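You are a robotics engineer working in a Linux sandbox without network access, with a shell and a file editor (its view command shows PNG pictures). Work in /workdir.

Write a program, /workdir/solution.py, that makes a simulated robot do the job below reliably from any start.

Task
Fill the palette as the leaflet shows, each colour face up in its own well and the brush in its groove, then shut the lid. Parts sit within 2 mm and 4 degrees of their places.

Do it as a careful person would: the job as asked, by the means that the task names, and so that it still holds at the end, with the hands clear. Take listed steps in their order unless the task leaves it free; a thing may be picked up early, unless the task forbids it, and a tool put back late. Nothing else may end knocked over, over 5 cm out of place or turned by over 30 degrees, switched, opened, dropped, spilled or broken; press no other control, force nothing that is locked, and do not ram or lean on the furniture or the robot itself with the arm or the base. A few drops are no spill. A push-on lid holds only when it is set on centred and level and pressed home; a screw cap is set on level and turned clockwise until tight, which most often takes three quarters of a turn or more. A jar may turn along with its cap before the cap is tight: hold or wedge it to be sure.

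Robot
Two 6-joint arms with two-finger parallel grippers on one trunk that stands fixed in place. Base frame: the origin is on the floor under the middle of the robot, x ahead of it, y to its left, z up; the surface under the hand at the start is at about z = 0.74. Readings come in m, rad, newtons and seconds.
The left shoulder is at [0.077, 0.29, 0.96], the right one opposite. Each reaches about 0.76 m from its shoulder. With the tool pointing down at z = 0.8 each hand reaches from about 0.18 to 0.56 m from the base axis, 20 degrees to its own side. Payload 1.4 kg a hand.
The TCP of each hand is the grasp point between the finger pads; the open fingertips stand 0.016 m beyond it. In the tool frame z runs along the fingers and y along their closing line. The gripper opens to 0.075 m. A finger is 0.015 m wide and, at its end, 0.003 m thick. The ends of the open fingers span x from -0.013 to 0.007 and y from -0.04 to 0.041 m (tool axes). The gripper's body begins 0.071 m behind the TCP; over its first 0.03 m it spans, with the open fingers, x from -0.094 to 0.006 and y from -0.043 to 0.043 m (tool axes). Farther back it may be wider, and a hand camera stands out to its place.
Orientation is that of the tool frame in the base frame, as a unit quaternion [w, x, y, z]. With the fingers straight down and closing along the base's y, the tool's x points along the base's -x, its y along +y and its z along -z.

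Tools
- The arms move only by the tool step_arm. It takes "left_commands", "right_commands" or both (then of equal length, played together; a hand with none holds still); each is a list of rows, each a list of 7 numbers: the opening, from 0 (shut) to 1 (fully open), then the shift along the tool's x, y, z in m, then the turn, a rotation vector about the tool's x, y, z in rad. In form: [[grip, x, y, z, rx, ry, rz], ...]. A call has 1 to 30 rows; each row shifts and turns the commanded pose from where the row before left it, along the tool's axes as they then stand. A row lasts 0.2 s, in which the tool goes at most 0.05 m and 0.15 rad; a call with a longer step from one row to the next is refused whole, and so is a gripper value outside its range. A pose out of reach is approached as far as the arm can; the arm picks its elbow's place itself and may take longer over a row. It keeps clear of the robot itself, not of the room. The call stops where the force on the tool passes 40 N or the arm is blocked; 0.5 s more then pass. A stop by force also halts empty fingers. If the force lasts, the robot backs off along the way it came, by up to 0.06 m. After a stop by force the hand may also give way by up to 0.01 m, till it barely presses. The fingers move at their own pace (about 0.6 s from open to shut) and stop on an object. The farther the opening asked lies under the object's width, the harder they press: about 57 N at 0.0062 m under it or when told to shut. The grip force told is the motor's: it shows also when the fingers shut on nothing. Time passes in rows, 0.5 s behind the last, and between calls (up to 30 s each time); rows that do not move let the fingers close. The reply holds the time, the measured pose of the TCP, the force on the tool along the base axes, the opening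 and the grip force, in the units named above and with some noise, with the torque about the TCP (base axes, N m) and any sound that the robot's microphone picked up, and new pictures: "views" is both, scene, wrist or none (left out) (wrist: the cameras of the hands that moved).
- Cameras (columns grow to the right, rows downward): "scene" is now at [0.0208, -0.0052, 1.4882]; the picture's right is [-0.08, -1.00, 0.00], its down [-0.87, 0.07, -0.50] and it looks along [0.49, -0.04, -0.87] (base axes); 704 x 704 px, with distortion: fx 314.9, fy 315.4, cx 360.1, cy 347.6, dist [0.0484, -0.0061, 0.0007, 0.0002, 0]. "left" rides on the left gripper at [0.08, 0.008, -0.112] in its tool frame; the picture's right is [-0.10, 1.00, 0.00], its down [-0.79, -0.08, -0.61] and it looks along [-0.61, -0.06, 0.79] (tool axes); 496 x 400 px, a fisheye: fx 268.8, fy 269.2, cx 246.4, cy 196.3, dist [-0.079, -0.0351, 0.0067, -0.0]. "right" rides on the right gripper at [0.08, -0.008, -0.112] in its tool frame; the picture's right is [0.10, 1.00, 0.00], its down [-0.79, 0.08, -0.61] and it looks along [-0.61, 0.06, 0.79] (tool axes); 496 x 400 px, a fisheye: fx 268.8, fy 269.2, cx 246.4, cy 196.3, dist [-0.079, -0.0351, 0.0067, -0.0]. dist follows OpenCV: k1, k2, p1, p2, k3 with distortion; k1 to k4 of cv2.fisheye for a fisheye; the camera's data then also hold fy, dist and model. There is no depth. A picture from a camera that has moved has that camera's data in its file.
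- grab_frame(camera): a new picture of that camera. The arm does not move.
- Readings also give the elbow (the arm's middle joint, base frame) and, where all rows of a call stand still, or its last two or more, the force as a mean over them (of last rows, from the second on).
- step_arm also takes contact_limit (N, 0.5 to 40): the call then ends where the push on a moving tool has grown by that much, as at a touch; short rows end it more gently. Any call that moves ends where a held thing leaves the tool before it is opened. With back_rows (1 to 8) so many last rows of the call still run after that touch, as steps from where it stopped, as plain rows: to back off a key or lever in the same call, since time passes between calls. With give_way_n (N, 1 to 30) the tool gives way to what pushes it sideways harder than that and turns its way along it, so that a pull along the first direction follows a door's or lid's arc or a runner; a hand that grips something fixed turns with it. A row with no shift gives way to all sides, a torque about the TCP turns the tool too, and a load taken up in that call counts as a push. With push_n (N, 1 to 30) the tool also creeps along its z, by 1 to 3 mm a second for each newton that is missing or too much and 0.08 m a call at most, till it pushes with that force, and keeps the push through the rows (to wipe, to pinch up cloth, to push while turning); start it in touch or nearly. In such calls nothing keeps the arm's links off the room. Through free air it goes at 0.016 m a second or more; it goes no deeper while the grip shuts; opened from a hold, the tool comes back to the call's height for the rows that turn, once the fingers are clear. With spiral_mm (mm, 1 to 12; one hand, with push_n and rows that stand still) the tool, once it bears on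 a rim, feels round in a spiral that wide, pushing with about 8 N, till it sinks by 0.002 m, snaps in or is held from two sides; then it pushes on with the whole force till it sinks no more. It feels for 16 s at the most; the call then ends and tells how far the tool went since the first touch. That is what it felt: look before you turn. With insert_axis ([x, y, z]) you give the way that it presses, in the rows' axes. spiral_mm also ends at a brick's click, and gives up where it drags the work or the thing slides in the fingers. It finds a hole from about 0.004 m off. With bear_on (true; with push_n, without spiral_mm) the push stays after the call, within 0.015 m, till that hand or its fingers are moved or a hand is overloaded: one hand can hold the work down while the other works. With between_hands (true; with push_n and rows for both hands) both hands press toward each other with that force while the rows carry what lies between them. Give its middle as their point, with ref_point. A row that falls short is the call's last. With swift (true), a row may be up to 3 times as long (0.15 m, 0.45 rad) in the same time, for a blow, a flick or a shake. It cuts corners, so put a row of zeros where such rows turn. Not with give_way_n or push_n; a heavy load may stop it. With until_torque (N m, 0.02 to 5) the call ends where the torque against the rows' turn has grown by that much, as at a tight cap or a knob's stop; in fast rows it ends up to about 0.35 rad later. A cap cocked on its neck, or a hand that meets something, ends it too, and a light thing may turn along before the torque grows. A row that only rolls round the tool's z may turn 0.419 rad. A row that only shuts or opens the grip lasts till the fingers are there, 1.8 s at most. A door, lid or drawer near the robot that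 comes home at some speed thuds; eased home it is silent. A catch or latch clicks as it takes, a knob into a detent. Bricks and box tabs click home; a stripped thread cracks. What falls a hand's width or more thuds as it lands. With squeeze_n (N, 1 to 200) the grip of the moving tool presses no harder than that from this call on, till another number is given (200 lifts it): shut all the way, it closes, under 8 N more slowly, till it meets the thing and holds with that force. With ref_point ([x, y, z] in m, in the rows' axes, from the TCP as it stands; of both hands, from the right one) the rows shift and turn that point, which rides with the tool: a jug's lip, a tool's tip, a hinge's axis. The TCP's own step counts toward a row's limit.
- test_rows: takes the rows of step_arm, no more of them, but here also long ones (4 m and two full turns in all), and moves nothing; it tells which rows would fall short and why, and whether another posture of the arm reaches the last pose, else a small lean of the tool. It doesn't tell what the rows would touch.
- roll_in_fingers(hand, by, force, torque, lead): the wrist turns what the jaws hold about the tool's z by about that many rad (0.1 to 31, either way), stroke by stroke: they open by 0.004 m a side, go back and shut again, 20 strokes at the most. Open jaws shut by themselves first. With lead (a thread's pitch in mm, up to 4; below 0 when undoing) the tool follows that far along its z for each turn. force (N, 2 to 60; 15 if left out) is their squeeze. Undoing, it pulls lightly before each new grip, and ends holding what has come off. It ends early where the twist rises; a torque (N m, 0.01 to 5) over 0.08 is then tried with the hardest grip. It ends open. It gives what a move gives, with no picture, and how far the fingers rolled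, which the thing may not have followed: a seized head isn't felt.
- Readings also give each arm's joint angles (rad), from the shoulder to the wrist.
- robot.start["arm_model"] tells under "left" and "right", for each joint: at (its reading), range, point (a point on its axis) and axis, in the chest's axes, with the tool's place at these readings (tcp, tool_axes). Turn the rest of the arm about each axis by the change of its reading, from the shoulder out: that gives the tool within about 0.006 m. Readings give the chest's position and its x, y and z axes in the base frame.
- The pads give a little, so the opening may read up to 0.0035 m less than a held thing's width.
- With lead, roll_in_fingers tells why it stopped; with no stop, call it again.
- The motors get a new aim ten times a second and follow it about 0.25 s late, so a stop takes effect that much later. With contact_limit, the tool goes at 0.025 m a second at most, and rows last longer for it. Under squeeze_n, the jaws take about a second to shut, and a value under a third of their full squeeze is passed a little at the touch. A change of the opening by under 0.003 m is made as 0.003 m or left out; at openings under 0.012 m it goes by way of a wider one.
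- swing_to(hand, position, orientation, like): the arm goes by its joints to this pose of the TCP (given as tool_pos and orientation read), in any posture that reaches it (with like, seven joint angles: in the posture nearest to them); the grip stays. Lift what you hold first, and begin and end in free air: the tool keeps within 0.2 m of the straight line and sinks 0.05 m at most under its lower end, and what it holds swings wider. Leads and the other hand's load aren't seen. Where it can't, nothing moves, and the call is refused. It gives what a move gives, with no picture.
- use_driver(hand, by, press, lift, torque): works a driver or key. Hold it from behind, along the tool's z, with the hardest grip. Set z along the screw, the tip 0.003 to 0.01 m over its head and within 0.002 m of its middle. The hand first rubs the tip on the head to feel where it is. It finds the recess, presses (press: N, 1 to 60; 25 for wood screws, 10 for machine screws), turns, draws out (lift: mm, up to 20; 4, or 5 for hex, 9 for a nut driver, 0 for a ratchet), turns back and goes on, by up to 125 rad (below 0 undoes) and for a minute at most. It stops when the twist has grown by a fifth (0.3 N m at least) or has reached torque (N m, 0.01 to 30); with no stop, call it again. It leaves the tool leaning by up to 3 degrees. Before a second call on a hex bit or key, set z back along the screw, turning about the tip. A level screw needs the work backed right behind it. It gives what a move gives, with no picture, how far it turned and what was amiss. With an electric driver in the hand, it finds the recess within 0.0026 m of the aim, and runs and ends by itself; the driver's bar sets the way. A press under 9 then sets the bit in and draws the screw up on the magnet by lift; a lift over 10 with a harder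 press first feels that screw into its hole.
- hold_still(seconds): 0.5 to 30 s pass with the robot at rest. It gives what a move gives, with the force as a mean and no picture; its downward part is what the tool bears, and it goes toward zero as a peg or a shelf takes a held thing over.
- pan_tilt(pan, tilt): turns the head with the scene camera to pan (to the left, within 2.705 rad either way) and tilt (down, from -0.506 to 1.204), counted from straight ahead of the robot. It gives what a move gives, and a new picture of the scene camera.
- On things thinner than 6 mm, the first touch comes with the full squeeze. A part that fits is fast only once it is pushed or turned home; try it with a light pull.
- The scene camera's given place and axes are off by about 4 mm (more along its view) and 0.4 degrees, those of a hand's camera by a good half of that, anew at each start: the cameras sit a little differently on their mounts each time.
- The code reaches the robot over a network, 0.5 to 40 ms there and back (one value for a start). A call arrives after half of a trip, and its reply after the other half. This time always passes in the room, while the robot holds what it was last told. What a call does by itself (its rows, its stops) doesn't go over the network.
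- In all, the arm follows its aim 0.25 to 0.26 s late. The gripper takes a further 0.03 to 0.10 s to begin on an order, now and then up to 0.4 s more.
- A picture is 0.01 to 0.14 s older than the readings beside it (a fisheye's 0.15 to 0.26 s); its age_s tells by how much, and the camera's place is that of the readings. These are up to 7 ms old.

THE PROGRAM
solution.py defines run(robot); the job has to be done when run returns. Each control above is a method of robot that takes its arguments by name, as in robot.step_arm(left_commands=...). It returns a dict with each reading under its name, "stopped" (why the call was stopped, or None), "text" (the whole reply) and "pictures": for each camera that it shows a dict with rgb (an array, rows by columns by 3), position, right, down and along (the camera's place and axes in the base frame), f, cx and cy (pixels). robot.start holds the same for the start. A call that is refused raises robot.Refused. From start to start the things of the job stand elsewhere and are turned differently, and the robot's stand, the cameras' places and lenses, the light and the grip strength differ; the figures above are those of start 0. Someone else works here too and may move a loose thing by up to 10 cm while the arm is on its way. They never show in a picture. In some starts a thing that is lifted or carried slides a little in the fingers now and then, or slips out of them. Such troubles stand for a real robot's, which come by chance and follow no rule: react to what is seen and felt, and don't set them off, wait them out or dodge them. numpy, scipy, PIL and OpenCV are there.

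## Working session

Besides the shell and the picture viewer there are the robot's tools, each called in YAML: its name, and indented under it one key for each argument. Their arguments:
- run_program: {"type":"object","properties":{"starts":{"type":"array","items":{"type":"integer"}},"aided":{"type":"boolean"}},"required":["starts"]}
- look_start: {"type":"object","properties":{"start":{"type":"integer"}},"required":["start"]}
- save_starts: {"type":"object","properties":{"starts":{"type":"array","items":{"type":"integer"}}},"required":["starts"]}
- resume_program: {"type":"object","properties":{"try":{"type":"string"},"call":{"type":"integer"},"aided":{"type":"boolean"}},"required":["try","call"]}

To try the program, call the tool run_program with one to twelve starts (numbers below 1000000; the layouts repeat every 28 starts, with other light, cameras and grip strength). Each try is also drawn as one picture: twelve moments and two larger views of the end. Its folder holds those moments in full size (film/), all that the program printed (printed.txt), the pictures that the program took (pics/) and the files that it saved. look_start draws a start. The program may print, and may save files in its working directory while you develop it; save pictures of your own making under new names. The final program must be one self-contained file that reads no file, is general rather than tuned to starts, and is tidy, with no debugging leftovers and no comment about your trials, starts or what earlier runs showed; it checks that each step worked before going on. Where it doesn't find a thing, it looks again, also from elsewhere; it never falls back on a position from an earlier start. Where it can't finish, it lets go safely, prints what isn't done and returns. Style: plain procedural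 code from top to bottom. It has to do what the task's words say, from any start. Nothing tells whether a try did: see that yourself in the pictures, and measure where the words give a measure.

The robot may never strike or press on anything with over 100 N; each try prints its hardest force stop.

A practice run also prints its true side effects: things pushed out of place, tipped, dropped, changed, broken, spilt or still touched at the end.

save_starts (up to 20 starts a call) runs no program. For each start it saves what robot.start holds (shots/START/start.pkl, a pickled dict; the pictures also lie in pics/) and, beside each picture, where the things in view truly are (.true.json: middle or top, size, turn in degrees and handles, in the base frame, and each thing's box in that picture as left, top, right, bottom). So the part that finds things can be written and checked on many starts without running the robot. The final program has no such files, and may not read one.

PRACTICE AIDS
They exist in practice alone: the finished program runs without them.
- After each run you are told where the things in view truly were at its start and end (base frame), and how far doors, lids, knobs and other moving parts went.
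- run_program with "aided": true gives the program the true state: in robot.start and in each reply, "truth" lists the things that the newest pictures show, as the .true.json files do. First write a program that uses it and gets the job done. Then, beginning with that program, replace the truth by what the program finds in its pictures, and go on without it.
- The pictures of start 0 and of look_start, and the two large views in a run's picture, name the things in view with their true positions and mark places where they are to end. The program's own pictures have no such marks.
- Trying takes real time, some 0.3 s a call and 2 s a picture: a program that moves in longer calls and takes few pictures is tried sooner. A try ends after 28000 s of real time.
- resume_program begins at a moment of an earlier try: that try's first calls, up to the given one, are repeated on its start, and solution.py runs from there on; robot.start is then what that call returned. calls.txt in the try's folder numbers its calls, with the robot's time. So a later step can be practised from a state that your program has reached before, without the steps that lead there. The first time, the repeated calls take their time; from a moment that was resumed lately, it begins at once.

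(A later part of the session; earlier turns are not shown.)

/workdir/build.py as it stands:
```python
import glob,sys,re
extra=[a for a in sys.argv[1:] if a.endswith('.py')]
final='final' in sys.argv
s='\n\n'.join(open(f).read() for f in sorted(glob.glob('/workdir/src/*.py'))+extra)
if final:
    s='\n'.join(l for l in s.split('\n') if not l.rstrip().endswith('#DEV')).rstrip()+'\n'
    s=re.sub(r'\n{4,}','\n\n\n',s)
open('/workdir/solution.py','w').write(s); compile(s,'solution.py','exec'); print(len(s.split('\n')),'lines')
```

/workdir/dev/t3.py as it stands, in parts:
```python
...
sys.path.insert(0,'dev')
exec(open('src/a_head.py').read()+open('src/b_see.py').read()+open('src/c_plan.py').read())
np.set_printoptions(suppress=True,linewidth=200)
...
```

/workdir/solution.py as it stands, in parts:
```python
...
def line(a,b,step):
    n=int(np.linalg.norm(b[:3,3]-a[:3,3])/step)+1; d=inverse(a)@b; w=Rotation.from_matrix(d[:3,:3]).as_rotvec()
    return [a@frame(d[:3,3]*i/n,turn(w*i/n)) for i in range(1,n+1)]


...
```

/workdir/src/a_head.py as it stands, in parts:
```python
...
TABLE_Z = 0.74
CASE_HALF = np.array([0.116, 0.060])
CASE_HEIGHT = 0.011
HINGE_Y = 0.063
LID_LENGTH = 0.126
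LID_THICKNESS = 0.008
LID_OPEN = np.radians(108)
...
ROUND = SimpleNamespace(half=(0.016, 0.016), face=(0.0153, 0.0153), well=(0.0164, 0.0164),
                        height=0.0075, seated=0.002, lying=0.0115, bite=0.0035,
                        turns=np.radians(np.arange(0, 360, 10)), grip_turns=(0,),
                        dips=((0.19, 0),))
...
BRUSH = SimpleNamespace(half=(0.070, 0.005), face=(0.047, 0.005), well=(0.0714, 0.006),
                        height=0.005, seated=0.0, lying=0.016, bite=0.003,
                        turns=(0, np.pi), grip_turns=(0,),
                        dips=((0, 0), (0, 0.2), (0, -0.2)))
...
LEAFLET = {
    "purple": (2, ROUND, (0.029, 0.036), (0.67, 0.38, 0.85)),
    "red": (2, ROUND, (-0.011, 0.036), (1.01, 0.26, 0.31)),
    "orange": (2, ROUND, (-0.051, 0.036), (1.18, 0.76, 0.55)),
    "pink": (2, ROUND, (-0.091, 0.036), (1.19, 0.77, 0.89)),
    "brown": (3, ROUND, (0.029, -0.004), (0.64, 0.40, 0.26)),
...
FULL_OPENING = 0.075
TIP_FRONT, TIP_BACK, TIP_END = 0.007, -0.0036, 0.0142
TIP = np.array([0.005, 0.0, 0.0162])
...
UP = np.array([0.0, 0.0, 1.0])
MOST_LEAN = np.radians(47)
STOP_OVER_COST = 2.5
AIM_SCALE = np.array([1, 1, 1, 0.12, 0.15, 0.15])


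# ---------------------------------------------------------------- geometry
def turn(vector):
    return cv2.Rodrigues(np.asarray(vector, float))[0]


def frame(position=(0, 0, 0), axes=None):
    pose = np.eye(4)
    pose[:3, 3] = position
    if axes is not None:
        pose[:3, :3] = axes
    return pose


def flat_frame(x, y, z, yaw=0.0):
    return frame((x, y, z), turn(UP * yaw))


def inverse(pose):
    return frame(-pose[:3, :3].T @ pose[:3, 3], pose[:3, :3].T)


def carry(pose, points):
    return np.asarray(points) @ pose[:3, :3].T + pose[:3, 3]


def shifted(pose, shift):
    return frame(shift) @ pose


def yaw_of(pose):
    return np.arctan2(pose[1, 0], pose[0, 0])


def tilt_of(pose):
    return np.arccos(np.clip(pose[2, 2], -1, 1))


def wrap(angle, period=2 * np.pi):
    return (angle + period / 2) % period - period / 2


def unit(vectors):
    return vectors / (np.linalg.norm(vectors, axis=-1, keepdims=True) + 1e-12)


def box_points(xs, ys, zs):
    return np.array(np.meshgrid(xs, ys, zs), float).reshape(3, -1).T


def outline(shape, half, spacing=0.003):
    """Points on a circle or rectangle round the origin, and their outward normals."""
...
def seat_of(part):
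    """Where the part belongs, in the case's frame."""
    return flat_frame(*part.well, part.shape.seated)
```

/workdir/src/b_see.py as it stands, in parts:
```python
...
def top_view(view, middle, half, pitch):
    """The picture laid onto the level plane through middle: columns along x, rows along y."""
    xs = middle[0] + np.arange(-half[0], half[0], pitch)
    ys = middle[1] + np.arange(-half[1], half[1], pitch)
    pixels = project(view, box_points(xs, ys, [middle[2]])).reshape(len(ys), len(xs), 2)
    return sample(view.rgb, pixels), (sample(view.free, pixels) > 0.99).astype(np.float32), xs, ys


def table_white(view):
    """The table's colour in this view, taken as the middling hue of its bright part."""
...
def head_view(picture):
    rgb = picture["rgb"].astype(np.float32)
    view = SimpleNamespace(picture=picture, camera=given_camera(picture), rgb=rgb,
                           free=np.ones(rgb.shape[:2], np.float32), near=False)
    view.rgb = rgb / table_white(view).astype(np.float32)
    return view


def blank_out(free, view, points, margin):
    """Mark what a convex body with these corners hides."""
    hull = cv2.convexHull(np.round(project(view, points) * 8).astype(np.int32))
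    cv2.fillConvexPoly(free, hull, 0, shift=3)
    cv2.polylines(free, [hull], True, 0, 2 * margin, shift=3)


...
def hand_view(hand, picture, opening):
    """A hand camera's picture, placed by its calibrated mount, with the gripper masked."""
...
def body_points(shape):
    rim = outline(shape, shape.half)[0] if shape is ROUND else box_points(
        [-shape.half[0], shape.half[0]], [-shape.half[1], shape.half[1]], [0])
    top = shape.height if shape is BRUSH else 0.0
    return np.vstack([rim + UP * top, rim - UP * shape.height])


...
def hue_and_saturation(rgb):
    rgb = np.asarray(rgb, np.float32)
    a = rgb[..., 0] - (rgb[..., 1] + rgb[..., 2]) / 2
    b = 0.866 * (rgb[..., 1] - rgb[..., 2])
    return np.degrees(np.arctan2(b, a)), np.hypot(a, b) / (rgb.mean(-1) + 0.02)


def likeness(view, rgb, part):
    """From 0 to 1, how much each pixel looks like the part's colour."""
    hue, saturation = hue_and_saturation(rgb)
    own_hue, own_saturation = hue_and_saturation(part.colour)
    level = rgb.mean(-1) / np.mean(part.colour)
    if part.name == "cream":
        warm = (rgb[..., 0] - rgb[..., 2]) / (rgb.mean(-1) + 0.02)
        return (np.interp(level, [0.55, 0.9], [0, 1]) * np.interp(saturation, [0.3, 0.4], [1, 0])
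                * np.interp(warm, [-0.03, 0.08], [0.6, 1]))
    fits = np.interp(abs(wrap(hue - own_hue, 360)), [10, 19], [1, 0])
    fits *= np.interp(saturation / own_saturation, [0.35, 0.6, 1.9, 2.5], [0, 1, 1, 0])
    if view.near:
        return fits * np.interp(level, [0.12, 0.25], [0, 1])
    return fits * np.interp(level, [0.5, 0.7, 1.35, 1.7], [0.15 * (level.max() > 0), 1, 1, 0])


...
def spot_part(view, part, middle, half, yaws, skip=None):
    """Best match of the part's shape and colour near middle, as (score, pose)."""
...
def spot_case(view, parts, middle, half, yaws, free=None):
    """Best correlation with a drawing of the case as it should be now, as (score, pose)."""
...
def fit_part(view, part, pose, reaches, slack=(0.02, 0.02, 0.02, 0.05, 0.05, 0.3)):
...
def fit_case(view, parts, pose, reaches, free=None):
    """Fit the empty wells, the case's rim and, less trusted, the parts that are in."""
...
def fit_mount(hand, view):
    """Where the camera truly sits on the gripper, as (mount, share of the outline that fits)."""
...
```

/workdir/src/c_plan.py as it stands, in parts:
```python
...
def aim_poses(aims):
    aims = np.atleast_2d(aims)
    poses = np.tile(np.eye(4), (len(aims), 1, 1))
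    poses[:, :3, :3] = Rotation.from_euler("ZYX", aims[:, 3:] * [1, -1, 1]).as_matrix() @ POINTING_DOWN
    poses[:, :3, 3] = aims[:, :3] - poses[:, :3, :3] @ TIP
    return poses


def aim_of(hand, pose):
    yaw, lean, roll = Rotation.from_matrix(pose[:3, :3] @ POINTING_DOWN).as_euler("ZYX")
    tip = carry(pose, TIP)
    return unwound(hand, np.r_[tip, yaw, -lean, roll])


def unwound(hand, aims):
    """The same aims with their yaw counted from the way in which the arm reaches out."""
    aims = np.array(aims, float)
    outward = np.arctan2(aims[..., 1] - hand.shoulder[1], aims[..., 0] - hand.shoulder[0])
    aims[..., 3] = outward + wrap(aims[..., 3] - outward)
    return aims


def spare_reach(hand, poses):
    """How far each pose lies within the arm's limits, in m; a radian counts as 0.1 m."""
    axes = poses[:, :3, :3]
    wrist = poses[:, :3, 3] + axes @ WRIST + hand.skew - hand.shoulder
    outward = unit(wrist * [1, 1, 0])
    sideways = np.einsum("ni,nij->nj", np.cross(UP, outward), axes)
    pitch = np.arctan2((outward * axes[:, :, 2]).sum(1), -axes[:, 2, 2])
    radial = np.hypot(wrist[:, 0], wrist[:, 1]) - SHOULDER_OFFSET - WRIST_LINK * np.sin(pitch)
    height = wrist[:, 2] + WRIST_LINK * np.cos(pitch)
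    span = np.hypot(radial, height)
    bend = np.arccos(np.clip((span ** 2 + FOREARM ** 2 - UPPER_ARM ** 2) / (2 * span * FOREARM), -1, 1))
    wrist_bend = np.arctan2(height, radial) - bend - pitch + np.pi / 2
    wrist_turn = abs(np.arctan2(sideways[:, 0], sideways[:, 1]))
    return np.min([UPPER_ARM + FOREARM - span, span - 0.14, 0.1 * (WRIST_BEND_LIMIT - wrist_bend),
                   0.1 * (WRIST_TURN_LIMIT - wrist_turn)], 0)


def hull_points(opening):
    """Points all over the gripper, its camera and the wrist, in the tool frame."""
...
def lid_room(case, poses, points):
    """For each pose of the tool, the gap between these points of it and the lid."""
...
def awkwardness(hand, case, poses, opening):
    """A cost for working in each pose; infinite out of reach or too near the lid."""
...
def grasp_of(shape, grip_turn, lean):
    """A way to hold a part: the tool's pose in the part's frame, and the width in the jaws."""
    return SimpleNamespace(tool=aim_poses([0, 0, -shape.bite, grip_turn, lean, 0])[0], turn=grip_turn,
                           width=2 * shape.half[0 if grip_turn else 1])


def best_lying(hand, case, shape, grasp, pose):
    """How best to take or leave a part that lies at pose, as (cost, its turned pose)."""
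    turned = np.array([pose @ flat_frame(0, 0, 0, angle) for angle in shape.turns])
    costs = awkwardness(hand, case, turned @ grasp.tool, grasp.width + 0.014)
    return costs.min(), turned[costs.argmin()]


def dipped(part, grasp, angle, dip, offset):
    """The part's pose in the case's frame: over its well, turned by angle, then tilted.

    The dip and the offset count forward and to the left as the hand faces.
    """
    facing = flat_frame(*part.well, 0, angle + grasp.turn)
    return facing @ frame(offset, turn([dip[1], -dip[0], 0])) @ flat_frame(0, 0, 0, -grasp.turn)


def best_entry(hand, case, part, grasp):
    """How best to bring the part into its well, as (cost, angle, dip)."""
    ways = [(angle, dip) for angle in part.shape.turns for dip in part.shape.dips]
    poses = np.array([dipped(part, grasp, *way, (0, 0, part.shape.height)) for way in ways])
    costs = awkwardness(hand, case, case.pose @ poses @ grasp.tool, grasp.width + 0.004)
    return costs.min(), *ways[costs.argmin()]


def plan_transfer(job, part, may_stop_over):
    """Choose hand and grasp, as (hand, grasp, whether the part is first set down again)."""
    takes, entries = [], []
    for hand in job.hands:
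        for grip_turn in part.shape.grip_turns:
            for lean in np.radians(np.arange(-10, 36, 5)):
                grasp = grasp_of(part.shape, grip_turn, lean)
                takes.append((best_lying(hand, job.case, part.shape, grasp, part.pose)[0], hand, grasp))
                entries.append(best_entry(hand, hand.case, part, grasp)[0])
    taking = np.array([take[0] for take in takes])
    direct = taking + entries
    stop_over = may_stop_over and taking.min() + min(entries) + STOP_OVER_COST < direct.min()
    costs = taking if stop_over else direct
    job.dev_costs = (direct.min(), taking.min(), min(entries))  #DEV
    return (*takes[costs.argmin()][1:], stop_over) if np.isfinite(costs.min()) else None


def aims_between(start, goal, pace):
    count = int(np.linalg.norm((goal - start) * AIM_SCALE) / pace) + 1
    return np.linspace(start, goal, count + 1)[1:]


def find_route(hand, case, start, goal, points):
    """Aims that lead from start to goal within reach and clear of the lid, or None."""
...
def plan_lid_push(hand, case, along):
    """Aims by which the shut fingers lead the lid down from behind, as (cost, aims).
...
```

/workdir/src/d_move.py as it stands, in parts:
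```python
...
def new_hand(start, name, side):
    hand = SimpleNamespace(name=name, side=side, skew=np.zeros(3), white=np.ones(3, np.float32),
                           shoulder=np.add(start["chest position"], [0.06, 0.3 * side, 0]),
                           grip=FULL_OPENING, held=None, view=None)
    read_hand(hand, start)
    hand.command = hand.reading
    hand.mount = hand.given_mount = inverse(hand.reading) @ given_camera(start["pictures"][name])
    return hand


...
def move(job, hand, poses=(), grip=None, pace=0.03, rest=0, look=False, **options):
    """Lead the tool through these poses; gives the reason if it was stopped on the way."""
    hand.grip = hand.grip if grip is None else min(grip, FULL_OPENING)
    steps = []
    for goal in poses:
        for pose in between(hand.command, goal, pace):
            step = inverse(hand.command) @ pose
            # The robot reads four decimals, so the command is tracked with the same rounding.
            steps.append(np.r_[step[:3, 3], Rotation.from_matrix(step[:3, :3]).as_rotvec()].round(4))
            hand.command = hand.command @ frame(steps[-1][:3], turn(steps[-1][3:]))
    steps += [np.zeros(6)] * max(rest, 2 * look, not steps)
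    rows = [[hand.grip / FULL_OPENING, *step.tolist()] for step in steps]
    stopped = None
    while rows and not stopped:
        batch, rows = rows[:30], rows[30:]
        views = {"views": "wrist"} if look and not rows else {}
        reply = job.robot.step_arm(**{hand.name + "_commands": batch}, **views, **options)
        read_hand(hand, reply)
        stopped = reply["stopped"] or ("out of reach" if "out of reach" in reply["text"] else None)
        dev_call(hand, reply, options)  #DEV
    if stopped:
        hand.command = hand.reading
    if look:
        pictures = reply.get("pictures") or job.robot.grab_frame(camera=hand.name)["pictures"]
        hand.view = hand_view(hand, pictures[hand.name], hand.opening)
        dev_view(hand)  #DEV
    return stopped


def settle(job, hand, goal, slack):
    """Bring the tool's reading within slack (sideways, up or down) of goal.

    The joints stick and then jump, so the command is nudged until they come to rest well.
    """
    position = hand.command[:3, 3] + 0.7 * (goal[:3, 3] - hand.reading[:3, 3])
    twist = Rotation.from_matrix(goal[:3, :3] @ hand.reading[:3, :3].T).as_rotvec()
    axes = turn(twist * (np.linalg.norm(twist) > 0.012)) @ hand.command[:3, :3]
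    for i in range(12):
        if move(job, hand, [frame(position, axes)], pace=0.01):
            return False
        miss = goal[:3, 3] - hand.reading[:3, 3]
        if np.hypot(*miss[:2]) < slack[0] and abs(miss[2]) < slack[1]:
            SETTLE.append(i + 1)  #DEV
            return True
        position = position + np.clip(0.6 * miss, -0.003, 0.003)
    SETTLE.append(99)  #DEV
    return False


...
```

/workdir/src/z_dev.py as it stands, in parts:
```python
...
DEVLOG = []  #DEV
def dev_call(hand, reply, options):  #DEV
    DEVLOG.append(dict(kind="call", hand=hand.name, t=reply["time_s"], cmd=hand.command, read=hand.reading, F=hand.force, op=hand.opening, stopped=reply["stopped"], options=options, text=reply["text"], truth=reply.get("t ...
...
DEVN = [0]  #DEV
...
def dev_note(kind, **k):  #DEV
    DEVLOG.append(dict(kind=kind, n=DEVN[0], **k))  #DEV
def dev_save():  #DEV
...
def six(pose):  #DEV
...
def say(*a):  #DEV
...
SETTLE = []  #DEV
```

```bash
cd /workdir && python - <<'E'
s=open('src/c_plan.py').read()
s=s.replace('''def best_entry(hand, case, part, grasp):
    """How best to bring the part into its well, as (cost, angle, dip)."""
    ways = [(angle, dip) for angle in part.shape.turns for dip in part.shape.dips]
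    poses = np.array([dipped(part, grasp, *way, (0, 0, part.shape.height)) for way in ways])
    costs = awkwardness(hand, case, case.pose @ poses @ grasp.tool, grasp.width + 0.004)
    return costs.min(), *ways[costs.argmin()]
''','''def best_entry(hand, part, grasp, favoured=None):
    """How best to bring the part into its well, as (cost, (angle, dip))."""
    entries = [(angle, dip) for angle in part.shape.turns for dip in part.shape.dips]
    poses = np.array([dipped(part, grasp, entry, (0, 0, part.shape.height)) for entry in entries])
    costs = awkwardness(hand, hand.case, hand.case.pose @ poses @ grasp.tool, grasp.width + 0.004)
    best = np.argmin(costs - [entry == favoured for entry in entries])
    return costs[best], entries[best]
''')
s=s.replace('''def dipped(part, grasp, angle, dip, offset):''','''def dipped(part, grasp, entry, offset):''').replace('''    facing = flat_frame(*part.well, 0, angle + grasp.turn)''','''    angle, dip = entry
    facing = flat_frame(*part.well, 0, angle + grasp.turn)''')
a=s.index('def plan_transfer'); b=s.index('def aims_between')
s=s[:a]+'''def plan_transfer(job, part):
    """Choose hand and grasp, as (hand, grasp, whether the part is first set down again).

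    A choice that has failed for this part costs a little more each time.
    """
    choices = [(hand, grasp_of(part.shape, grip_turn, lean)) for hand in job.hands
               for grip_turn in part.shape.grip_turns for lean in np.radians(np.arange(-5, 36, 5))]
    taking = np.array([best_lying(hand, job.case, part.shape, grasp, part.pose)[0] for hand, grasp in choices])
    taking += [0.7 * part.failed.count(index) for index in range(len(choices))]
    entering = np.array([best_entry(hand, part, grasp)[0] for hand, grasp in choices])
    stop_over = taking.min() + entering.min() + STOP_OVER_COST < np.min(taking + entering)
    costs = taking if stop_over else taking + entering
    part.failed.append(costs.argmin())
    job.dev_costs = np.round([np.min(taking + entering), taking.min(), entering.min()], 1)  #DEV
    return (*choices[costs.argmin()], stop_over) if np.isfinite(costs.min()) else None


def stand_off(hand, case, pose, opening, rise):
    """A pose so far above this one, and aside if the lid or the arm's reach calls for it."""
    steps = np.arange(-0.04, 0.041, 0.01)
    shifts = box_points(steps, steps, [rise])
    poses = np.array([shifted(pose, shift) for shift in shifts])
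    lack = np.maximum(0.034 - lid_room(case, poses, hull_points(opening)), 0)
    lack += 2 * np.maximum(0.014 - spare_reach(hand, poses), 0)
    return poses[np.argmin(lack + 0.2 * np.linalg.norm(shifts[:, :2], axis=1))]


'''+s[b:]
s=s.replace("+ hand.skew - hand.shoulder","- hand.shoulder")
open('src/c_plan.py','w').write(s)

s=open('src/d_move.py').read()
s=s.replace("side=side, skew=np.zeros(3), white","side=side, white").replace("grip=FULL_OPENING, held=None, view=None)","grip=FULL_OPENING, held=None, grasp=None, view=None, case=None, heard=\"\")")
s=s.replace('''        dev_call(hand''','''        hand.heard += " ".join(line for line in reply["text"].splitlines() if line.startswith("heard"))
        dev_call(hand''')
a=s.index('def settle')
s=s[:a]+'''def travel(job, hand, case, goal, **options):
    """Go to the pose goal round the lid; tells whether the tool got there."""
    points = hull_points(max(hand.opening, options.get("grip", 0)))
    if hand.held:
        points = np.vstack([points, carry(inverse(hand.grasp.tool), body_points(hand.held.shape))])
    route = find_route(hand, case, aim_of(hand, hand.command), aim_of(hand, goal), points)
    if route is None:
        say("NO ROUTE", aim_of(hand, hand.command).round(3), aim_of(hand, goal).round(3))  #DEV
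        return False
    dev_note("route", route=route)  #DEV
    pace = 0.022 if hand.held else 0.032
    aims = np.vstack([aims_between(a, b, pace) for a, b in zip(route, route[1:])])
    return not move(job, hand, aim_poses(aims), pace=0.04, **options)


def settle(job, hand, goal, slack, tries=10):
    """Bring the tool's reading within slack (sideways, up or down) of goal.

    The joints stick and then jump, so the command is nudged until they come to rest well.
    Gives the reason if the arm was stopped.
    """
    position = hand.command[:3, 3] + 0.7 * (goal[:3, 3] - hand.reading[:3, 3])
    twist = Rotation.from_matrix(goal[:3, :3] @ hand.reading[:3, :3].T).as_rotvec()
    axes = turn(twist * (np.linalg.norm(twist) > 0.012)) @ hand.command[:3, :3]
    position += (hand.command[:3, :3] - axes) @ TIP - (hand.reading[:3, :3] - goal[:3, :3]) @ TIP * 0.7
    SETTLE.append(0)  #DEV
    for _ in range(tries):
        stopped = move(job, hand, [frame(position, axes)], pace=0.01)
        miss = carry(goal, TIP) - carry(hand.reading, TIP)
        SETTLE[-1] += 1  #DEV
        if stopped or (np.hypot(*miss[:2]) < slack[0] and abs(miss[2]) < slack[1]):
            return stopped
        position = position + np.clip(0.6 * miss, -0.003, 0.003)
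    return None


def relax(job, hand, share=0.5):
    """Take some strain out of the joints, so that they do not jump at the next touch."""
    move(job, hand, [shifted(hand.command, share * (hand.reading[:3, 3] - hand.command[:3, 3]))])


def touch_down(job, hand, shift, deepest):
    """Shift the tool, then lower it in small steps; tells whether something stopped it lightly."""
    if move(job, hand, [shifted(hand.command, shift)], pace=0.004):
        return False
    for _ in range(int(deepest / 0.003)):
        height = carry(hand.reading, TIP)[2]
        if move(job, hand, [shifted(hand.command, -0.003 * UP)], pace=0.002):
            return False
        pressing = hand.reading[2, 3] - hand.command[2, 3] > 0.005
        if pressing and height - carry(hand.reading, TIP)[2] < 0.0007:
            return True
    return False


def back_off(job, hand, case, **options):
    """Rise from the work to carrying height."""
    slack = hand.reading[:3, 3] - hand.command[:3, 3]
    unstrained = shifted(hand.command, slack)
    clear = stand_off(hand, case, unstrained, hand.opening, CARRY_HEIGHT)
    return not move(job, hand, [shifted(unstrained, 0.016 * UP), clear], pace=0.008, **options)


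def park(job, hand):
    """Put the hand out of the head camera's way; it stays low while it holds something."""
    now = aim_of(hand, hand.command)
    aim = np.array([0.25, 0.45 * hand.side, 0.93, 0.5 * hand.side, 0, 0])
    if hand.held:
        aim = np.array([0.29, 0.42 * hand.side, now[2], 0.5 * hand.side, *now[4:]])
    if np.linalg.norm((aim - now) * AIM_SCALE) < 0.01:
        return
    if not (job.case and travel(job, hand, job.case, aim_poses(aim)[0])):
        now = aim_of(hand, hand.command)
        raised = now + [0, 0, max(aim[2] - now[2], 0), 0, 0, 0]
        move(job, hand, aim_poses(np.vstack([aims_between(now, raised, 0.03), aims_between(raised, aim, 0.03)])))
'''
open('src/d_move.py','w').write(s)
s=open('src/a_head.py').read()
s=s.replace("STOP_OVER_COST = 2.5\n","STOP_OVER_COST = 2.5\nCARRY_HEIGHT = 0.036\nSQUEEZE = 25\n")
s=s.replace("HINGE_Y = 0.063\n","WELL_DEPTH = 0.0055\nHINGE_Y = 0.063\n")
open('src/a_head.py','w').write(s)
s=open('src/b_see.py').read()
s=s.replace("[0.15 * (level.max() > 0), 1, 1, 0]","[0.15, 1, 1, 0]")
open('src/b_see.py','w').write(s)
E
cat > src/e_look.py <<'E'
# ---------------------------------------------------------------- looking

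def find_case_from_head(job):
    """The case's pose in the head camera's newest picture, or None."""
    searches = [((0.45, 0, TABLE_Z + CASE_HEIGHT), (0.25, 0.4), np.radians(np.arange(0, 360, 5)))]
    if job.case:
        searches.insert(0, (job.case.pose[:3, 3], (0.012, 0.012), [yaw_of(job.case.pose)]))
    for search in searches:
        score, pose = spot_case(job.scene, job.parts, *search)
        say("head case %.2f" % score) if score < 0.75 else None  #DEV
        if score > (0.6 if search is searches[-1] else job.case_score - 0.1):
            job.case_score = score
            pose = fit_case(job.scene, job.parts, pose, (3, 2, 1.5))[0]
            return flat_frame(*pose[:2, 3], TABLE_Z + CASE_HEIGHT, yaw_of(pose))
    return None


def on_placed_parts(job, case):
    """A test for the places at which parts already sit, so that they are not taken for another."""
    def test(x, y):
        x, y, _ = carry(inverse(case.pose), np.stack([x, y, 0 * x + case.pose[2, 3]], -1)).T
        return sum((np.hypot(x - part.well[0], y - part.well[1]) < 0.014
                    for part in job.parts if part.placed), 0 * x).T > 0
    return test


def find_part_from_head(job, part):
    """The part's pose in the head camera's newest picture, or None."""
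    level = TABLE_Z + part.shape.lying
    yaws, skip = np.radians(np.arange(0, 180, 7.5)), on_placed_parts(job, job.case)
    score, pose = spot_part(job.scene, part, (0.43, 0, level), (0.25, 0.6), yaws, skip)
    if part.pose is not None:
        near_score, near_pose = spot_part(job.scene, part, (*part.pose[:2, 3], level), (0.03, 0.03), yaws, skip)
        if near_score + 0.25 > score:
            score, pose = near_score + 0.1, near_pose
    say("head", part.name, "%.2f" % score, None if pose is None else pose[:2, 3].round(3))  #DEV
    return pose if score > 0.35 else None


def survey(job, part=None):
    """Park the hands and find the case, and the part if one is named, with the head camera."""
    for hand in job.hands:
        park(job, hand)
    for pan, tilt in ((0.0, 1.0), (0.35, 0.9), (-0.35, 0.9), (0.0, 1.2)):
        job.scene = head_view(job.robot.pan_tilt(pan=pan, tilt=tilt)["pictures"]["scene"])
        dev_scene(job.scene)  #DEV
        pose = find_case_from_head(job)
        if pose is None:
            continue
        if not job.case or not close_to(pose, job.case.pose, 0.008, 0.06):
            say("case at", pose[:2, 3].round(3), np.degrees(yaw_of(pose)).round())  #DEV
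            job.case = SimpleNamespace(pose=pose, lid=LID_OPEN)
            for hand in job.hands:
                hand.case = job.case
        if part is None:
            return True
        pose = find_part_from_head(job, part)
        if pose is not None:
            part.pose = pose
            return True
    return False


def close_to(pose, other, distance, angle, period=2 * np.pi):
    return (np.linalg.norm(pose[:2, 3] - other[:2, 3]) < distance
            and abs(wrap(yaw_of(pose) - yaw_of(other), period)) < angle)


def calibrate(job, hand):
    """Measure the hand camera's white and its true place on the gripper.

    The brightest of several pictures shows the dark fingers against a light ground.
    """
    brightest = 0
    for index, (y, yaw) in enumerate(((0.05, -0.6), (0.25, -0.9), (0.12, 0.1), (0.36, 0.6), (-0.03, -1.1))):
        pose = aim_poses([0.29, y * hand.side, 0.9, yaw * hand.side, 0.05, 0])[0]
        if not travel(job, hand, job.case, pose, grip=FULL_OPENING, look=True):
            continue
        if np.isscalar(brightest):
            hand.white = table_white(hand.view).astype(np.float32)
        view = hand_view(hand, hand.view.picture, hand.opening)
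        view.rgb = brightest = np.maximum(brightest, view.rgb)
        mount, share = fit_mount(hand, view)
        say("mount", hand.name, six(inverse(hand.given_mount) @ mount), "%.2f" % share)  #DEV
        if share > 0.6:
            hand.mount = mount
        if share > 0.8 and index >= 2:
            break
    park(job, hand)


def on_ray(view, seen, point, normal=None):
    """The pose slid along the camera's ray into a plane through point.

    A pan's bearing is seen much better than its distance. Without a normal the distance is kept.
    """
    eye = view.camera[:3, 3]
    ray = seen[:3, 3] - eye
    normal = ray if normal is None else normal
    return frame(eye + ray * ((point - eye) @ normal) / (ray @ normal), seen[:3, :3])


def track_part(hand, part, guess):
    """The part's pose in the hand's newest picture, where it is near guess; else None."""
    for reaches in ((5, 3, 1.5, 1.5), (12, 8, 5, 3, 1.5, 1.5)):
        pose, share = fit_part(hand.view, part, guess, reaches)
        dev_note("part", pose=pose, name=part.name, share=share)  #DEV
        if share > 0.7:
            return pose
    say("LOST TRACK", part.name, "%.2f" % share)  #DEV
    return None


def see_part(job, hand, part, guess):
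    """Search the hand's newest picture for the part; gives its pose, turned like guess, or None."""
    yaws = yaw_of(guess) + np.radians(np.arange(-20, 21, 5))
    score, pose = spot_part(hand.view, part, guess[:3, 3], (0.045, 0.045), yaws, on_placed_parts(job, hand.case))
    say("spot", part.name, "%.2f" % score)  #DEV
    if score < 0.35:
        return None
    if part.shape is ROUND:
        pose = flat_frame(*pose[:3, 3], yaw_of(guess))
    return track_part(hand, part, pose)


def see_held(hand):
    """Check in the newest picture that the part is still in the jaws, and how it sits there."""
    part, view = hand.held, hand.view
    before = view.tool @ inverse(hand.grasp.tool)
    seen = track_part(hand, part, before) if hand.opening > hand.grasp.width - 0.004 else None
    if seen is None:
        return False
    hand.dev_range = (np.linalg.norm(seen[:3, 3] - view.camera[:3, 3]) - np.linalg.norm(before[:3, 3] - view.camera[:3, 3])) * 1000  #DEV
    if part.shape is not BRUSH:
        seen = on_ray(view, seen, before[:3, 3])
    hand.grasp.tool = inverse(seen) @ view.tool
    return True


def see_case(job, hand, search=False):
    """Bring the hand's idea of the case's pose up to date from its newest picture."""
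    view, pose = hand.view, hand.case.pose
    free = view.free.copy()
    if hand.held:
        blank_out(free, view, carry(view.tool @ inverse(hand.grasp.tool), body_points(hand.held.shape)), 2)
    if search:
        yaws = yaw_of(pose) + np.radians(np.arange(-8, 9, 4))
        score, pose = spot_case(view, job.parts, pose[:3, 3], (0.04, 0.04), yaws, free)
        say("spot case %.2f" % score) if score < 0.7 else None  #DEV
        if score < 0.45:
            return False
    pose, share = fit_case(view, job.parts, pose, (10, 6, 3, 2, 1.5, 1.5) if search else (5, 3, 1.5, 1.5), free)
    dev_note("case", pose=pose, share=share, placed=[p.name for p in job.parts if p.placed])  #DEV
    hand.dev_share = share  #DEV
    if share < 0.6:
        say("case share %.2f" % share)  #DEV
        return not search and see_case(job, hand, search=True)
    hand.case = SimpleNamespace(pose=pose, lid=hand.case.lid)
    return True


def is_seated(hand, part):
    """Whether the hand's newest picture shows the part level and centred in its well."""
    seat = hand.case.pose @ seat_of(part)
    seen, share = fit_part(hand.view, part, seat, (6, 4, 2, 1.5, 1.5), (0.02, 0.02, 0.02, 0.2, 0.2, 0.2))
    dev_note("part", pose=seen, name=part.name, share=share)  #DEV
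    free = inverse(seat) @ seen
    pinned = inverse(seat) @ on_ray(hand.view, seen, seat[:3, 3], seat[:3, 2])
    say("seated?", part.name, "%.2f" % share, six(free), "pinned", (pinned[:2, 3] * 1000).round(2), dev_truth(part))  #DEV
    if part.shape is BRUSH:
        return share > 0.6 and abs(free[0, 3]) < 0.003 and abs(free[1, 3]) < 0.003 and abs(free[2, 0]) < 0.03
    return share > 0.7 and tilt_of(free) < 0.075 and np.hypot(*pinned[:2, 3]) < 0.0018 and free[2, 3] < 0.004


def free_spot(job, part):
    """A bare place in front of the work that both hands reach and on which the part stands out."""
    top, _, xs, ys = top_view(job.scene, (0.32, 0, TABLE_Z), (0.13, 0.34), 0.004)
    top = cv2.medianBlur(top, 5)
    size = int(2 * (part.shape.half[0] + 0.025) / 0.004)
    window = cv2.getStructuringElement(cv2.MORPH_ELLIPSE, (size, size))
    busy = (cv2.dilate(top, window) - cv2.erode(top, window)).max(-1)
    x, y = np.meshgrid(xs, ys)
    from_case = abs(carry(inverse(job.case.pose), np.stack([x, y, 0 * x], -1))[..., :2]) - CASE_HALF
    costs = 4 * busy + 2 * likeness(SimpleNamespace(near=True), top, part) + 0.3 * hue_and_saturation(top)[1]
    costs += 30 * (np.maximum(0.08 + part.shape.half[0] - from_case.max(-1), 0) + np.maximum(0.29 - x, 0))
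    costs += (y / 0.16) ** 2 + ((x - 0.31) / 0.06) ** 2
    row, column = np.unravel_index(costs.argmin(), costs.shape)
    return flat_frame(xs[column], ys[row], TABLE_Z + part.shape.height)
E
cat > src/f_job.py <<'E'
# ---------------------------------------------------------------- taking and placing

def lowest_tip(hand, normal):
    """The point of the fingertips that lies farthest against normal."""
    tips = carry(hand.reading, box_points([0.0, TIP_FRONT], [-hand.opening / 2, hand.opening / 2], [TIP[2]]))
    return tips[np.argmin(tips @ normal)]


def lies_on_case(case, pose):
    return (abs(carry(inverse(case.pose), pose[:3, 3])[:2]) < CASE_HALF).all()


def pose_on_case(job, hand, part, seen):
    """The pose of a pan that lies on the case: on its face, tipped into a well or sunk in one."""
    case = hand.case.pose

    def at_height(height):
        return on_ray(hand.view, seen, carry(case, height * UP), case[:3, 2])

    sunk = inverse(case) @ at_height(part.shape.seated)
    in_a_well = min(np.linalg.norm(sunk[:2, 3] - other.well) for other in job.parts) < 0.002
    if tilt_of(sunk) < 0.08:
        return at_height(part.shape.seated if in_a_well else part.shape.height)
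    low_edge = -(outline(part.shape, part.shape.half)[0] @ sunk[2, :3]).min()
    return at_height(min(part.shape.seated + low_edge, part.shape.height))


def grasp_pose(hand, part, grasp, seen, on_case):
    """The tool's pose for taking the part, square to what it lies on."""
    normal = hand.case.pose[:3, 2] if on_case else seen[:3, 2] if tilt_of(seen) < 0.13 else UP
    if part.shape is BRUSH:
        normal = unit(UP - seen[:3, 0] * seen[2, 0])
    sideways = unit(np.cross(normal, seen[:3, 0]))
    position = seen[:3, 3]
    if on_case:
        height = carry(inverse(hand.case.pose), position)[2]
        position = position + normal * max(part.shape.bite + 0.0005 - height, 0)
    return frame(position, np.c_[np.cross(sideways, normal), sideways, normal]) @ grasp.tool


def take(job, hand, part, grasp):
    """Pick the part up; tells whether the hand now holds it."""
    shape = part.shape
    on_case = lies_on_case(job.case, part.pose)
    opening = grasp.width + (0.008 if on_case else 0.014)
    pose = best_lying(hand, job.case, shape, grasp, part.pose)[1]
    above = stand_off(hand, job.case, pose @ grasp.tool, opening, 0.045)
    if not travel(job, hand, job.case, above, grip=opening, look=True):
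        return False
    if on_case and not see_case(job, hand, search=True):
        return False
    if on_case and is_seated(hand, part):
        part.placed = True
        return False
    seen = see_part(job, hand, part, pose)
    if seen is None:
        return False
    say("skew", six(inverse(pose) @ seen), "aim", aim_of(hand, above).round(2))  #DEV
    case = hand.case if on_case else SimpleNamespace(
        pose=shifted(job.case.pose, seen[:3, 3] - pose[:3, 3]), lid=job.case.lid)
    if not np.isfinite(awkwardness(hand, case, grasp_pose(hand, part, grasp, seen, on_case)[None], opening)[0]):
        say("pick infeasible")  #DEV
        return False
    seen = come_round(job, hand, part, grasp, seen, on_case)
    if seen is not None:
        relax(job, hand)
        move(job, hand, grip=0, rest=7, squeeze_n=SQUEEZE, look=True)
        hand.held, hand.grasp = part, SimpleNamespace(**{**vars(grasp), "tool": inverse(seen) @ hand.reading})
        if abs(hand.opening - grasp.width) > 0.004 or not see_held(hand):
            say("BAD GRIP", hand.opening)  #DEV
            hand.held = None
            move(job, hand, grip=opening, rest=3)
        else:  #DEV
            say("shut", hand.opening, six(grasp.tool @ inverse(hand.grasp.tool)), "range %.1f" % hand.dev_range)  #DEV
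    back_off(job, hand, case)
    return still_held(hand)


def come_round(job, hand, part, grasp, seen, on_case):
    """Bring the open fingers round the part; gives its pose, or None if that fails."""
    def look_again(point=None, normal=None):
        move(job, hand, look=True)
        now = track_part(hand, part, seen)
        if now is None or part.shape is BRUSH:
            return now
        if on_case:
            return pose_on_case(job, hand, part, now) if see_case(job, hand) else None
        return now if point is None else on_ray(hand.view, now, point, normal)

    if settle(job, hand, shifted(grasp_pose(hand, part, grasp, seen, on_case), 0.011 * UP), (0.002, 0.002)):
        return None
    seen = look_again()
    if seen is not None and part.shape is not BRUSH and not on_case:
        # A light touch on the ground beside the pan tells its height better than the camera does.
        beside = grasp_pose(hand, part, grasp, seen, on_case)[:3, 3] - hand.reading[:3, 3]
        if not touch_down(job, hand, beside * [0.7, 0.7, 1] - 0.005 * UP, 0.02):
            say("NO TOUCH")  #DEV
            return None
        normal = seen[:3, 2] if tilt_of(seen) < 0.13 else UP
        dev_before = seen  #DEV
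        seen = look_again(lowest_tip(hand, normal) + normal * (part.shape.height + 0.0004), normal)
        say("touch", None if seen is None else six(inverse(dev_before) @ seen), "F", hand.force[2], "cmd", ((hand.command - hand.reading)[:3, 3] * 1000).round(1))  #DEV
        relax(job, hand, 1.0)
    for _ in range(3):
        if seen is None or settle(job, hand, grasp_pose(hand, part, grasp, seen, on_case), (0.0012, 0.0006)):
            return None
        seen = look_again(seen[:3, 3])
        if seen is not None:
            miss = carry(inverse(seen), carry(hand.reading, TIP) - carry(grasp_pose(hand, part, grasp, seen, on_case), TIP) + seen[:3, 3])
            say("round", (miss * 1000).round(1), SETTLE[-2:])  #DEV
            if np.hypot(*miss[:2]) < 0.002 and abs(miss[2]) < 0.001:
                return seen
    return None


def still_held(hand):
    if hand.held and hand.opening < hand.grasp.width - 0.004:
        say("SLIPPED OUT", hand.held.name, hand.reading[:3, 3].round(3))  #DEV
        hand.held = None
    return hand.held is not None


def let_go(job, hand, case):
    relax(job, hand)
    move(job, hand, grip=hand.grasp.width + 0.005, rest=3)
    hand.held = None
    back_off(job, hand, case, look=True)


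def set_down(job, hand):
    """Leave the held part on bare table, to be taken afresh."""
    part = hand.held
    spot = free_spot(job, part)
    turned = np.array([spot @ flat_frame(0, 0, 0, angle) for angle in ROUND.turns])
    poses = turned @ hand.grasp.tool
    costs = awkwardness(hand, job.case, poses, hand.grasp.width) + 0.5 * poses[:, 0, 0]
    pose = poses[costs.argmin()]
    say("set down at", spot[:2, 3].round(3), aim_of(hand, pose).round(2))  #DEV
    travel(job, hand, job.case, shifted(pose, CARRY_HEIGHT * UP))
    if still_held(hand):
        touch_down(job, hand, (0.012 - CARRY_HEIGHT) * UP, 0.06)
        part.pose = hand.reading @ inverse(hand.grasp.tool)
        let_go(job, hand, job.case)


def approach_well(job, hand):
    """Carry the part to a look at the case from near its well; gives the way in, or None."""
    part, entry = hand.held, None
    for _ in range(4):
        cost, best = best_entry(hand, part, hand.grasp, entry)
        if not np.isfinite(cost):
            say("entry infeasible")  #DEV
            return None
        if entry and abs(wrap(best[0] - entry[0])) < 0.2:
            return best
        entry = best
        pose = hand.case.pose @ dipped(part, hand.grasp, entry, part.shape.height * UP) @ hand.grasp.tool
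        above = stand_off(hand, hand.case, pose, hand.opening, CARRY_HEIGHT - 0.004)
        arrived = travel(job, hand, hand.case, above, look=True)
        if not still_held(hand):
            return None
        if not (arrived and see_held(hand) and see_case(job, hand, search=True)):
            entry = None
            if not survey(job):
                return None
        else:  #DEV
            say("case skew", six(inverse(job.case.pose) @ hand.case.pose), "%.2f" % hand.dev_share, "aim", aim_of(hand, above).round(2), "cost %.1f" % cost)  #DEV
    return None


def insert(job, hand):
    """Put the held part into its well.

    A pan comes down tilted and a little off centre, so that its low edge dips into the well.
    It is then drawn against the well's wall, which centres it, and lowered.
    """
    part, entry = hand.held, approach_well(job, hand)
    if entry is None:
        return
    shape = part.shape
    aside = np.zeros(2) if shape is BRUSH else 0.002 * np.sign(entry[1])

    def goal(offset, gap):
        return hand.case.pose @ dipped(part, hand.grasp, entry, (*offset, shape.height + gap)) @ hand.grasp.tool

    def look():
        move(job, hand, look=True)
        return see_held(hand) and see_case(job, hand)

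    def dev_off():  #DEV
        facing = hand.case.pose @ flat_frame(*part.well, shape.height, entry[0] + hand.grasp.turn)  #DEV
        o = inverse(facing) @ hand.reading @ inverse(hand.grasp.tool) @ flat_frame(0, 0, 0, hand.grasp.turn)  #DEV
        tip = carry(inverse(hand.case.pose), lowest_tip(hand, hand.case.pose[:3, 2]))[2]  #DEV
        return six(o) + " tip %.1f range %.1f share %.2f room %.0f F %.1f" % (tip * 1000, hand.dev_range, hand.dev_share, 1000 * lid_room(hand.case, hand.reading[None], hull_points(hand.opening))[0], hand.force[2])  #DEV

    for gap, slack in [(0.012, (0.002, 0.002))] + [(0.0055, (0.0007, 0.0012))] * 4:
        if settle(job, hand, goal(aside, gap), slack) or not look():
            back_off(job, hand, hand.case)
            return
        miss = carry(goal(aside, gap), TIP) - carry(hand.reading, TIP)
        if gap < 0.01 and np.hypot(*miss[:2]) < 0.0011:
            break
    say("hover", dev_off(), SETTLE[-3:])  #DEV
    settle(job, hand, goal(aside, 0.0008), (0.0009, 0.0007), tries=7)
    look(); say("dipped", dev_off(), SETTLE[-1])  #DEV
    if shape is not BRUSH:
        settle(job, hand, goal(-0.7 * aside, 0.0003), (0.0008, 0.001), tries=5)
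        look(); say("drawn", dev_off(), SETTLE[-1])  #DEV
    touch_down(job, hand, -0.003 * UP, 0.015)
    look(); say("down", dev_off())  #DEV
    let_go(job, hand, hand.case)
    part.pose = job.case.pose @ seat_of(part)
    part.placed = True
    part.placed = see_case(job, hand) and is_seated(hand, part)


def transfer(job, part):
    """One go at bringing the part into its well, or at least to a better place for that."""
    plan = plan_transfer(job, part) if survey(job, part) else None
    if plan is None:
        say("no plan")  #DEV
        return
    hand, grasp, stop_over = plan
    say("==", part.name, hand.name, "turn %.1f" % grasp.turn, "lean %.0f" % np.degrees(np.arccos(-grasp.tool[2, 2])), "stop" * int(stop_over), job.dev_costs)  #DEV
    if take(job, hand, part, grasp) and not stop_over:
        insert(job, hand)
    if still_held(hand):
        set_down(job, hand)


# ---------------------------------------------------------------- the lid

def shut_lid(job):
    """Lead the lid down from behind and press it till its catch clicks."""
    if not survey(job):
        return False
    case = job.case
    plans = [(*plan_lid_push(hand, case, along), hand, along) for hand in job.hands
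             for along in (-0.085, -0.045, 0, 0.045, 0.085)]
    _, aims, hand, along = min(plans, key=lambda plan: plan[0] + 10 * abs(plan[3]))
    behind = aims[0] + np.r_[0.025 * case.pose[:3, 1], 0, 0, 0]
    say("lid", hand.name, along, behind.round(2))  #DEV
    if not travel(job, hand, case, aim_poses(behind + [0, 0, 0.05, 0, 0, 0])[0], grip=0):
        return False
    move(job, hand, aim_poses([behind, *aims[:-2]]), pace=0.008)
    down = SimpleNamespace(pose=case.pose, lid=0.0)
    presses = np.array([[*carry(case.pose, [x, -0.042, 0.025]), aims[-1, 3], lean, 0]
                        for x in np.arange(-0.06, 0.061, 0.02) for lean in np.radians(np.arange(0, 41, 5))])
    costs = awkwardness(hand, down, aim_poses(presses), 0)
    costs += 20 * abs(carry(inverse(case.pose), presses[:, :3])[:, 0])
    move(job, hand, aim_poses(presses[costs.argmin()]), pace=0.01)
    hand.heard = ""
    for _ in range(30):
        if move(job, hand, [shifted(hand.command, -0.004 * UP)], rest=2) or "click" in hand.heard or hand.force[2] > 34:
            break
    say("pressed", hand.force, hand.heard)  #DEV
    move(job, hand, [shifted(hand.command, -0.003 * UP)], rest=2)
    job.case = down
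    back_off(job, hand, down)
    return "click" in hand.heard


# ---------------------------------------------------------------- the job

def run(robot):
    parts = [SimpleNamespace(name=name, step=step, shape=shape, well=well, colour=colour,
                             pose=None, placed=False, failed=[])
             for name, (step, shape, well, colour) in LEAFLET.items()]
    hands = [new_hand(robot.start, "left", 1), new_hand(robot.start, "right", -1)]
    job = SimpleNamespace(robot=robot, hands=hands, parts=parts, case=None, case_score=0, scene=None)
    if not survey(job):
        print("Nothing is done: the palette was not found.")
        return
    for hand in hands:
        calibrate(job, hand)
    for part in parts:
        for _ in range(6):
            if not part.placed:
                transfer(job, part)
                dev_save()  #DEV
    shut = all(part.placed for part in parts) and shut_lid(job)
    for hand in hands:
        park(job, hand)
    survey(job)  #DEV
    dev_save()  #DEV
    if not shut:
        print("Not done:", ", ".join([part.name for part in parts if not part.placed] + ["shutting the lid"]))
E
cat >> src/z_dev.py <<'E'
def dev_scene(view):  #DEV
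    DEVN[0] += 1  #DEV
    p = dict(view.picture); p["rgb"] = cv2.imencode(".png", p["rgb"])[1]  #DEV
    DEVLOG.append(dict(kind="view", n=DEVN[0], hand="scene", picture=p))  #DEV
def dev_truth(part):  #DEV
    t = [e["truth"] for e in DEVLOG if e["kind"] == "call"][-1]  #DEV
    if not t: return ""  #DEV
    t = t["things"] if isinstance(t, dict) else t  #DEV
    c = [x for x in t if x["name"] == "palette case"]  #DEV
    if not c: return "?"  #DEV
    C = flat_frame(*c[0]["centre"][:2], 0.751, np.radians(c[0]["yaw"]))  #DEV
    o = [(carry(inverse(C @ flat_frame(*part.well, 0)), x["centre"]) * 1000, x.get("tilt")) for x in t if x["name"].endswith((" pan", "d brush"))]  #DEV
    d, tilt = min(o, key=lambda x: np.linalg.norm(x[0]))  #DEV
    return "TRUTH %s tilt %s" % (d.round(0), tilt)  #DEV
_run = run  #DEV
def run(robot):  #DEV
    try: _run(robot)  #DEV
    finally: dev_save()  #DEV
E
sed -i 's/^def parts_():.*/def parts_(): return {n:SimpleNamespace(name=n,step=v[0],shape=v[1],well=v[2],colour=v[3],placed=False,pose=None,failed=[]) for n,v in LEAFLET.items()}/' dev/show.py
python build.py && python -m pyflakes solution.py 2>/dev/null | head
```

```text
1371 lines
```

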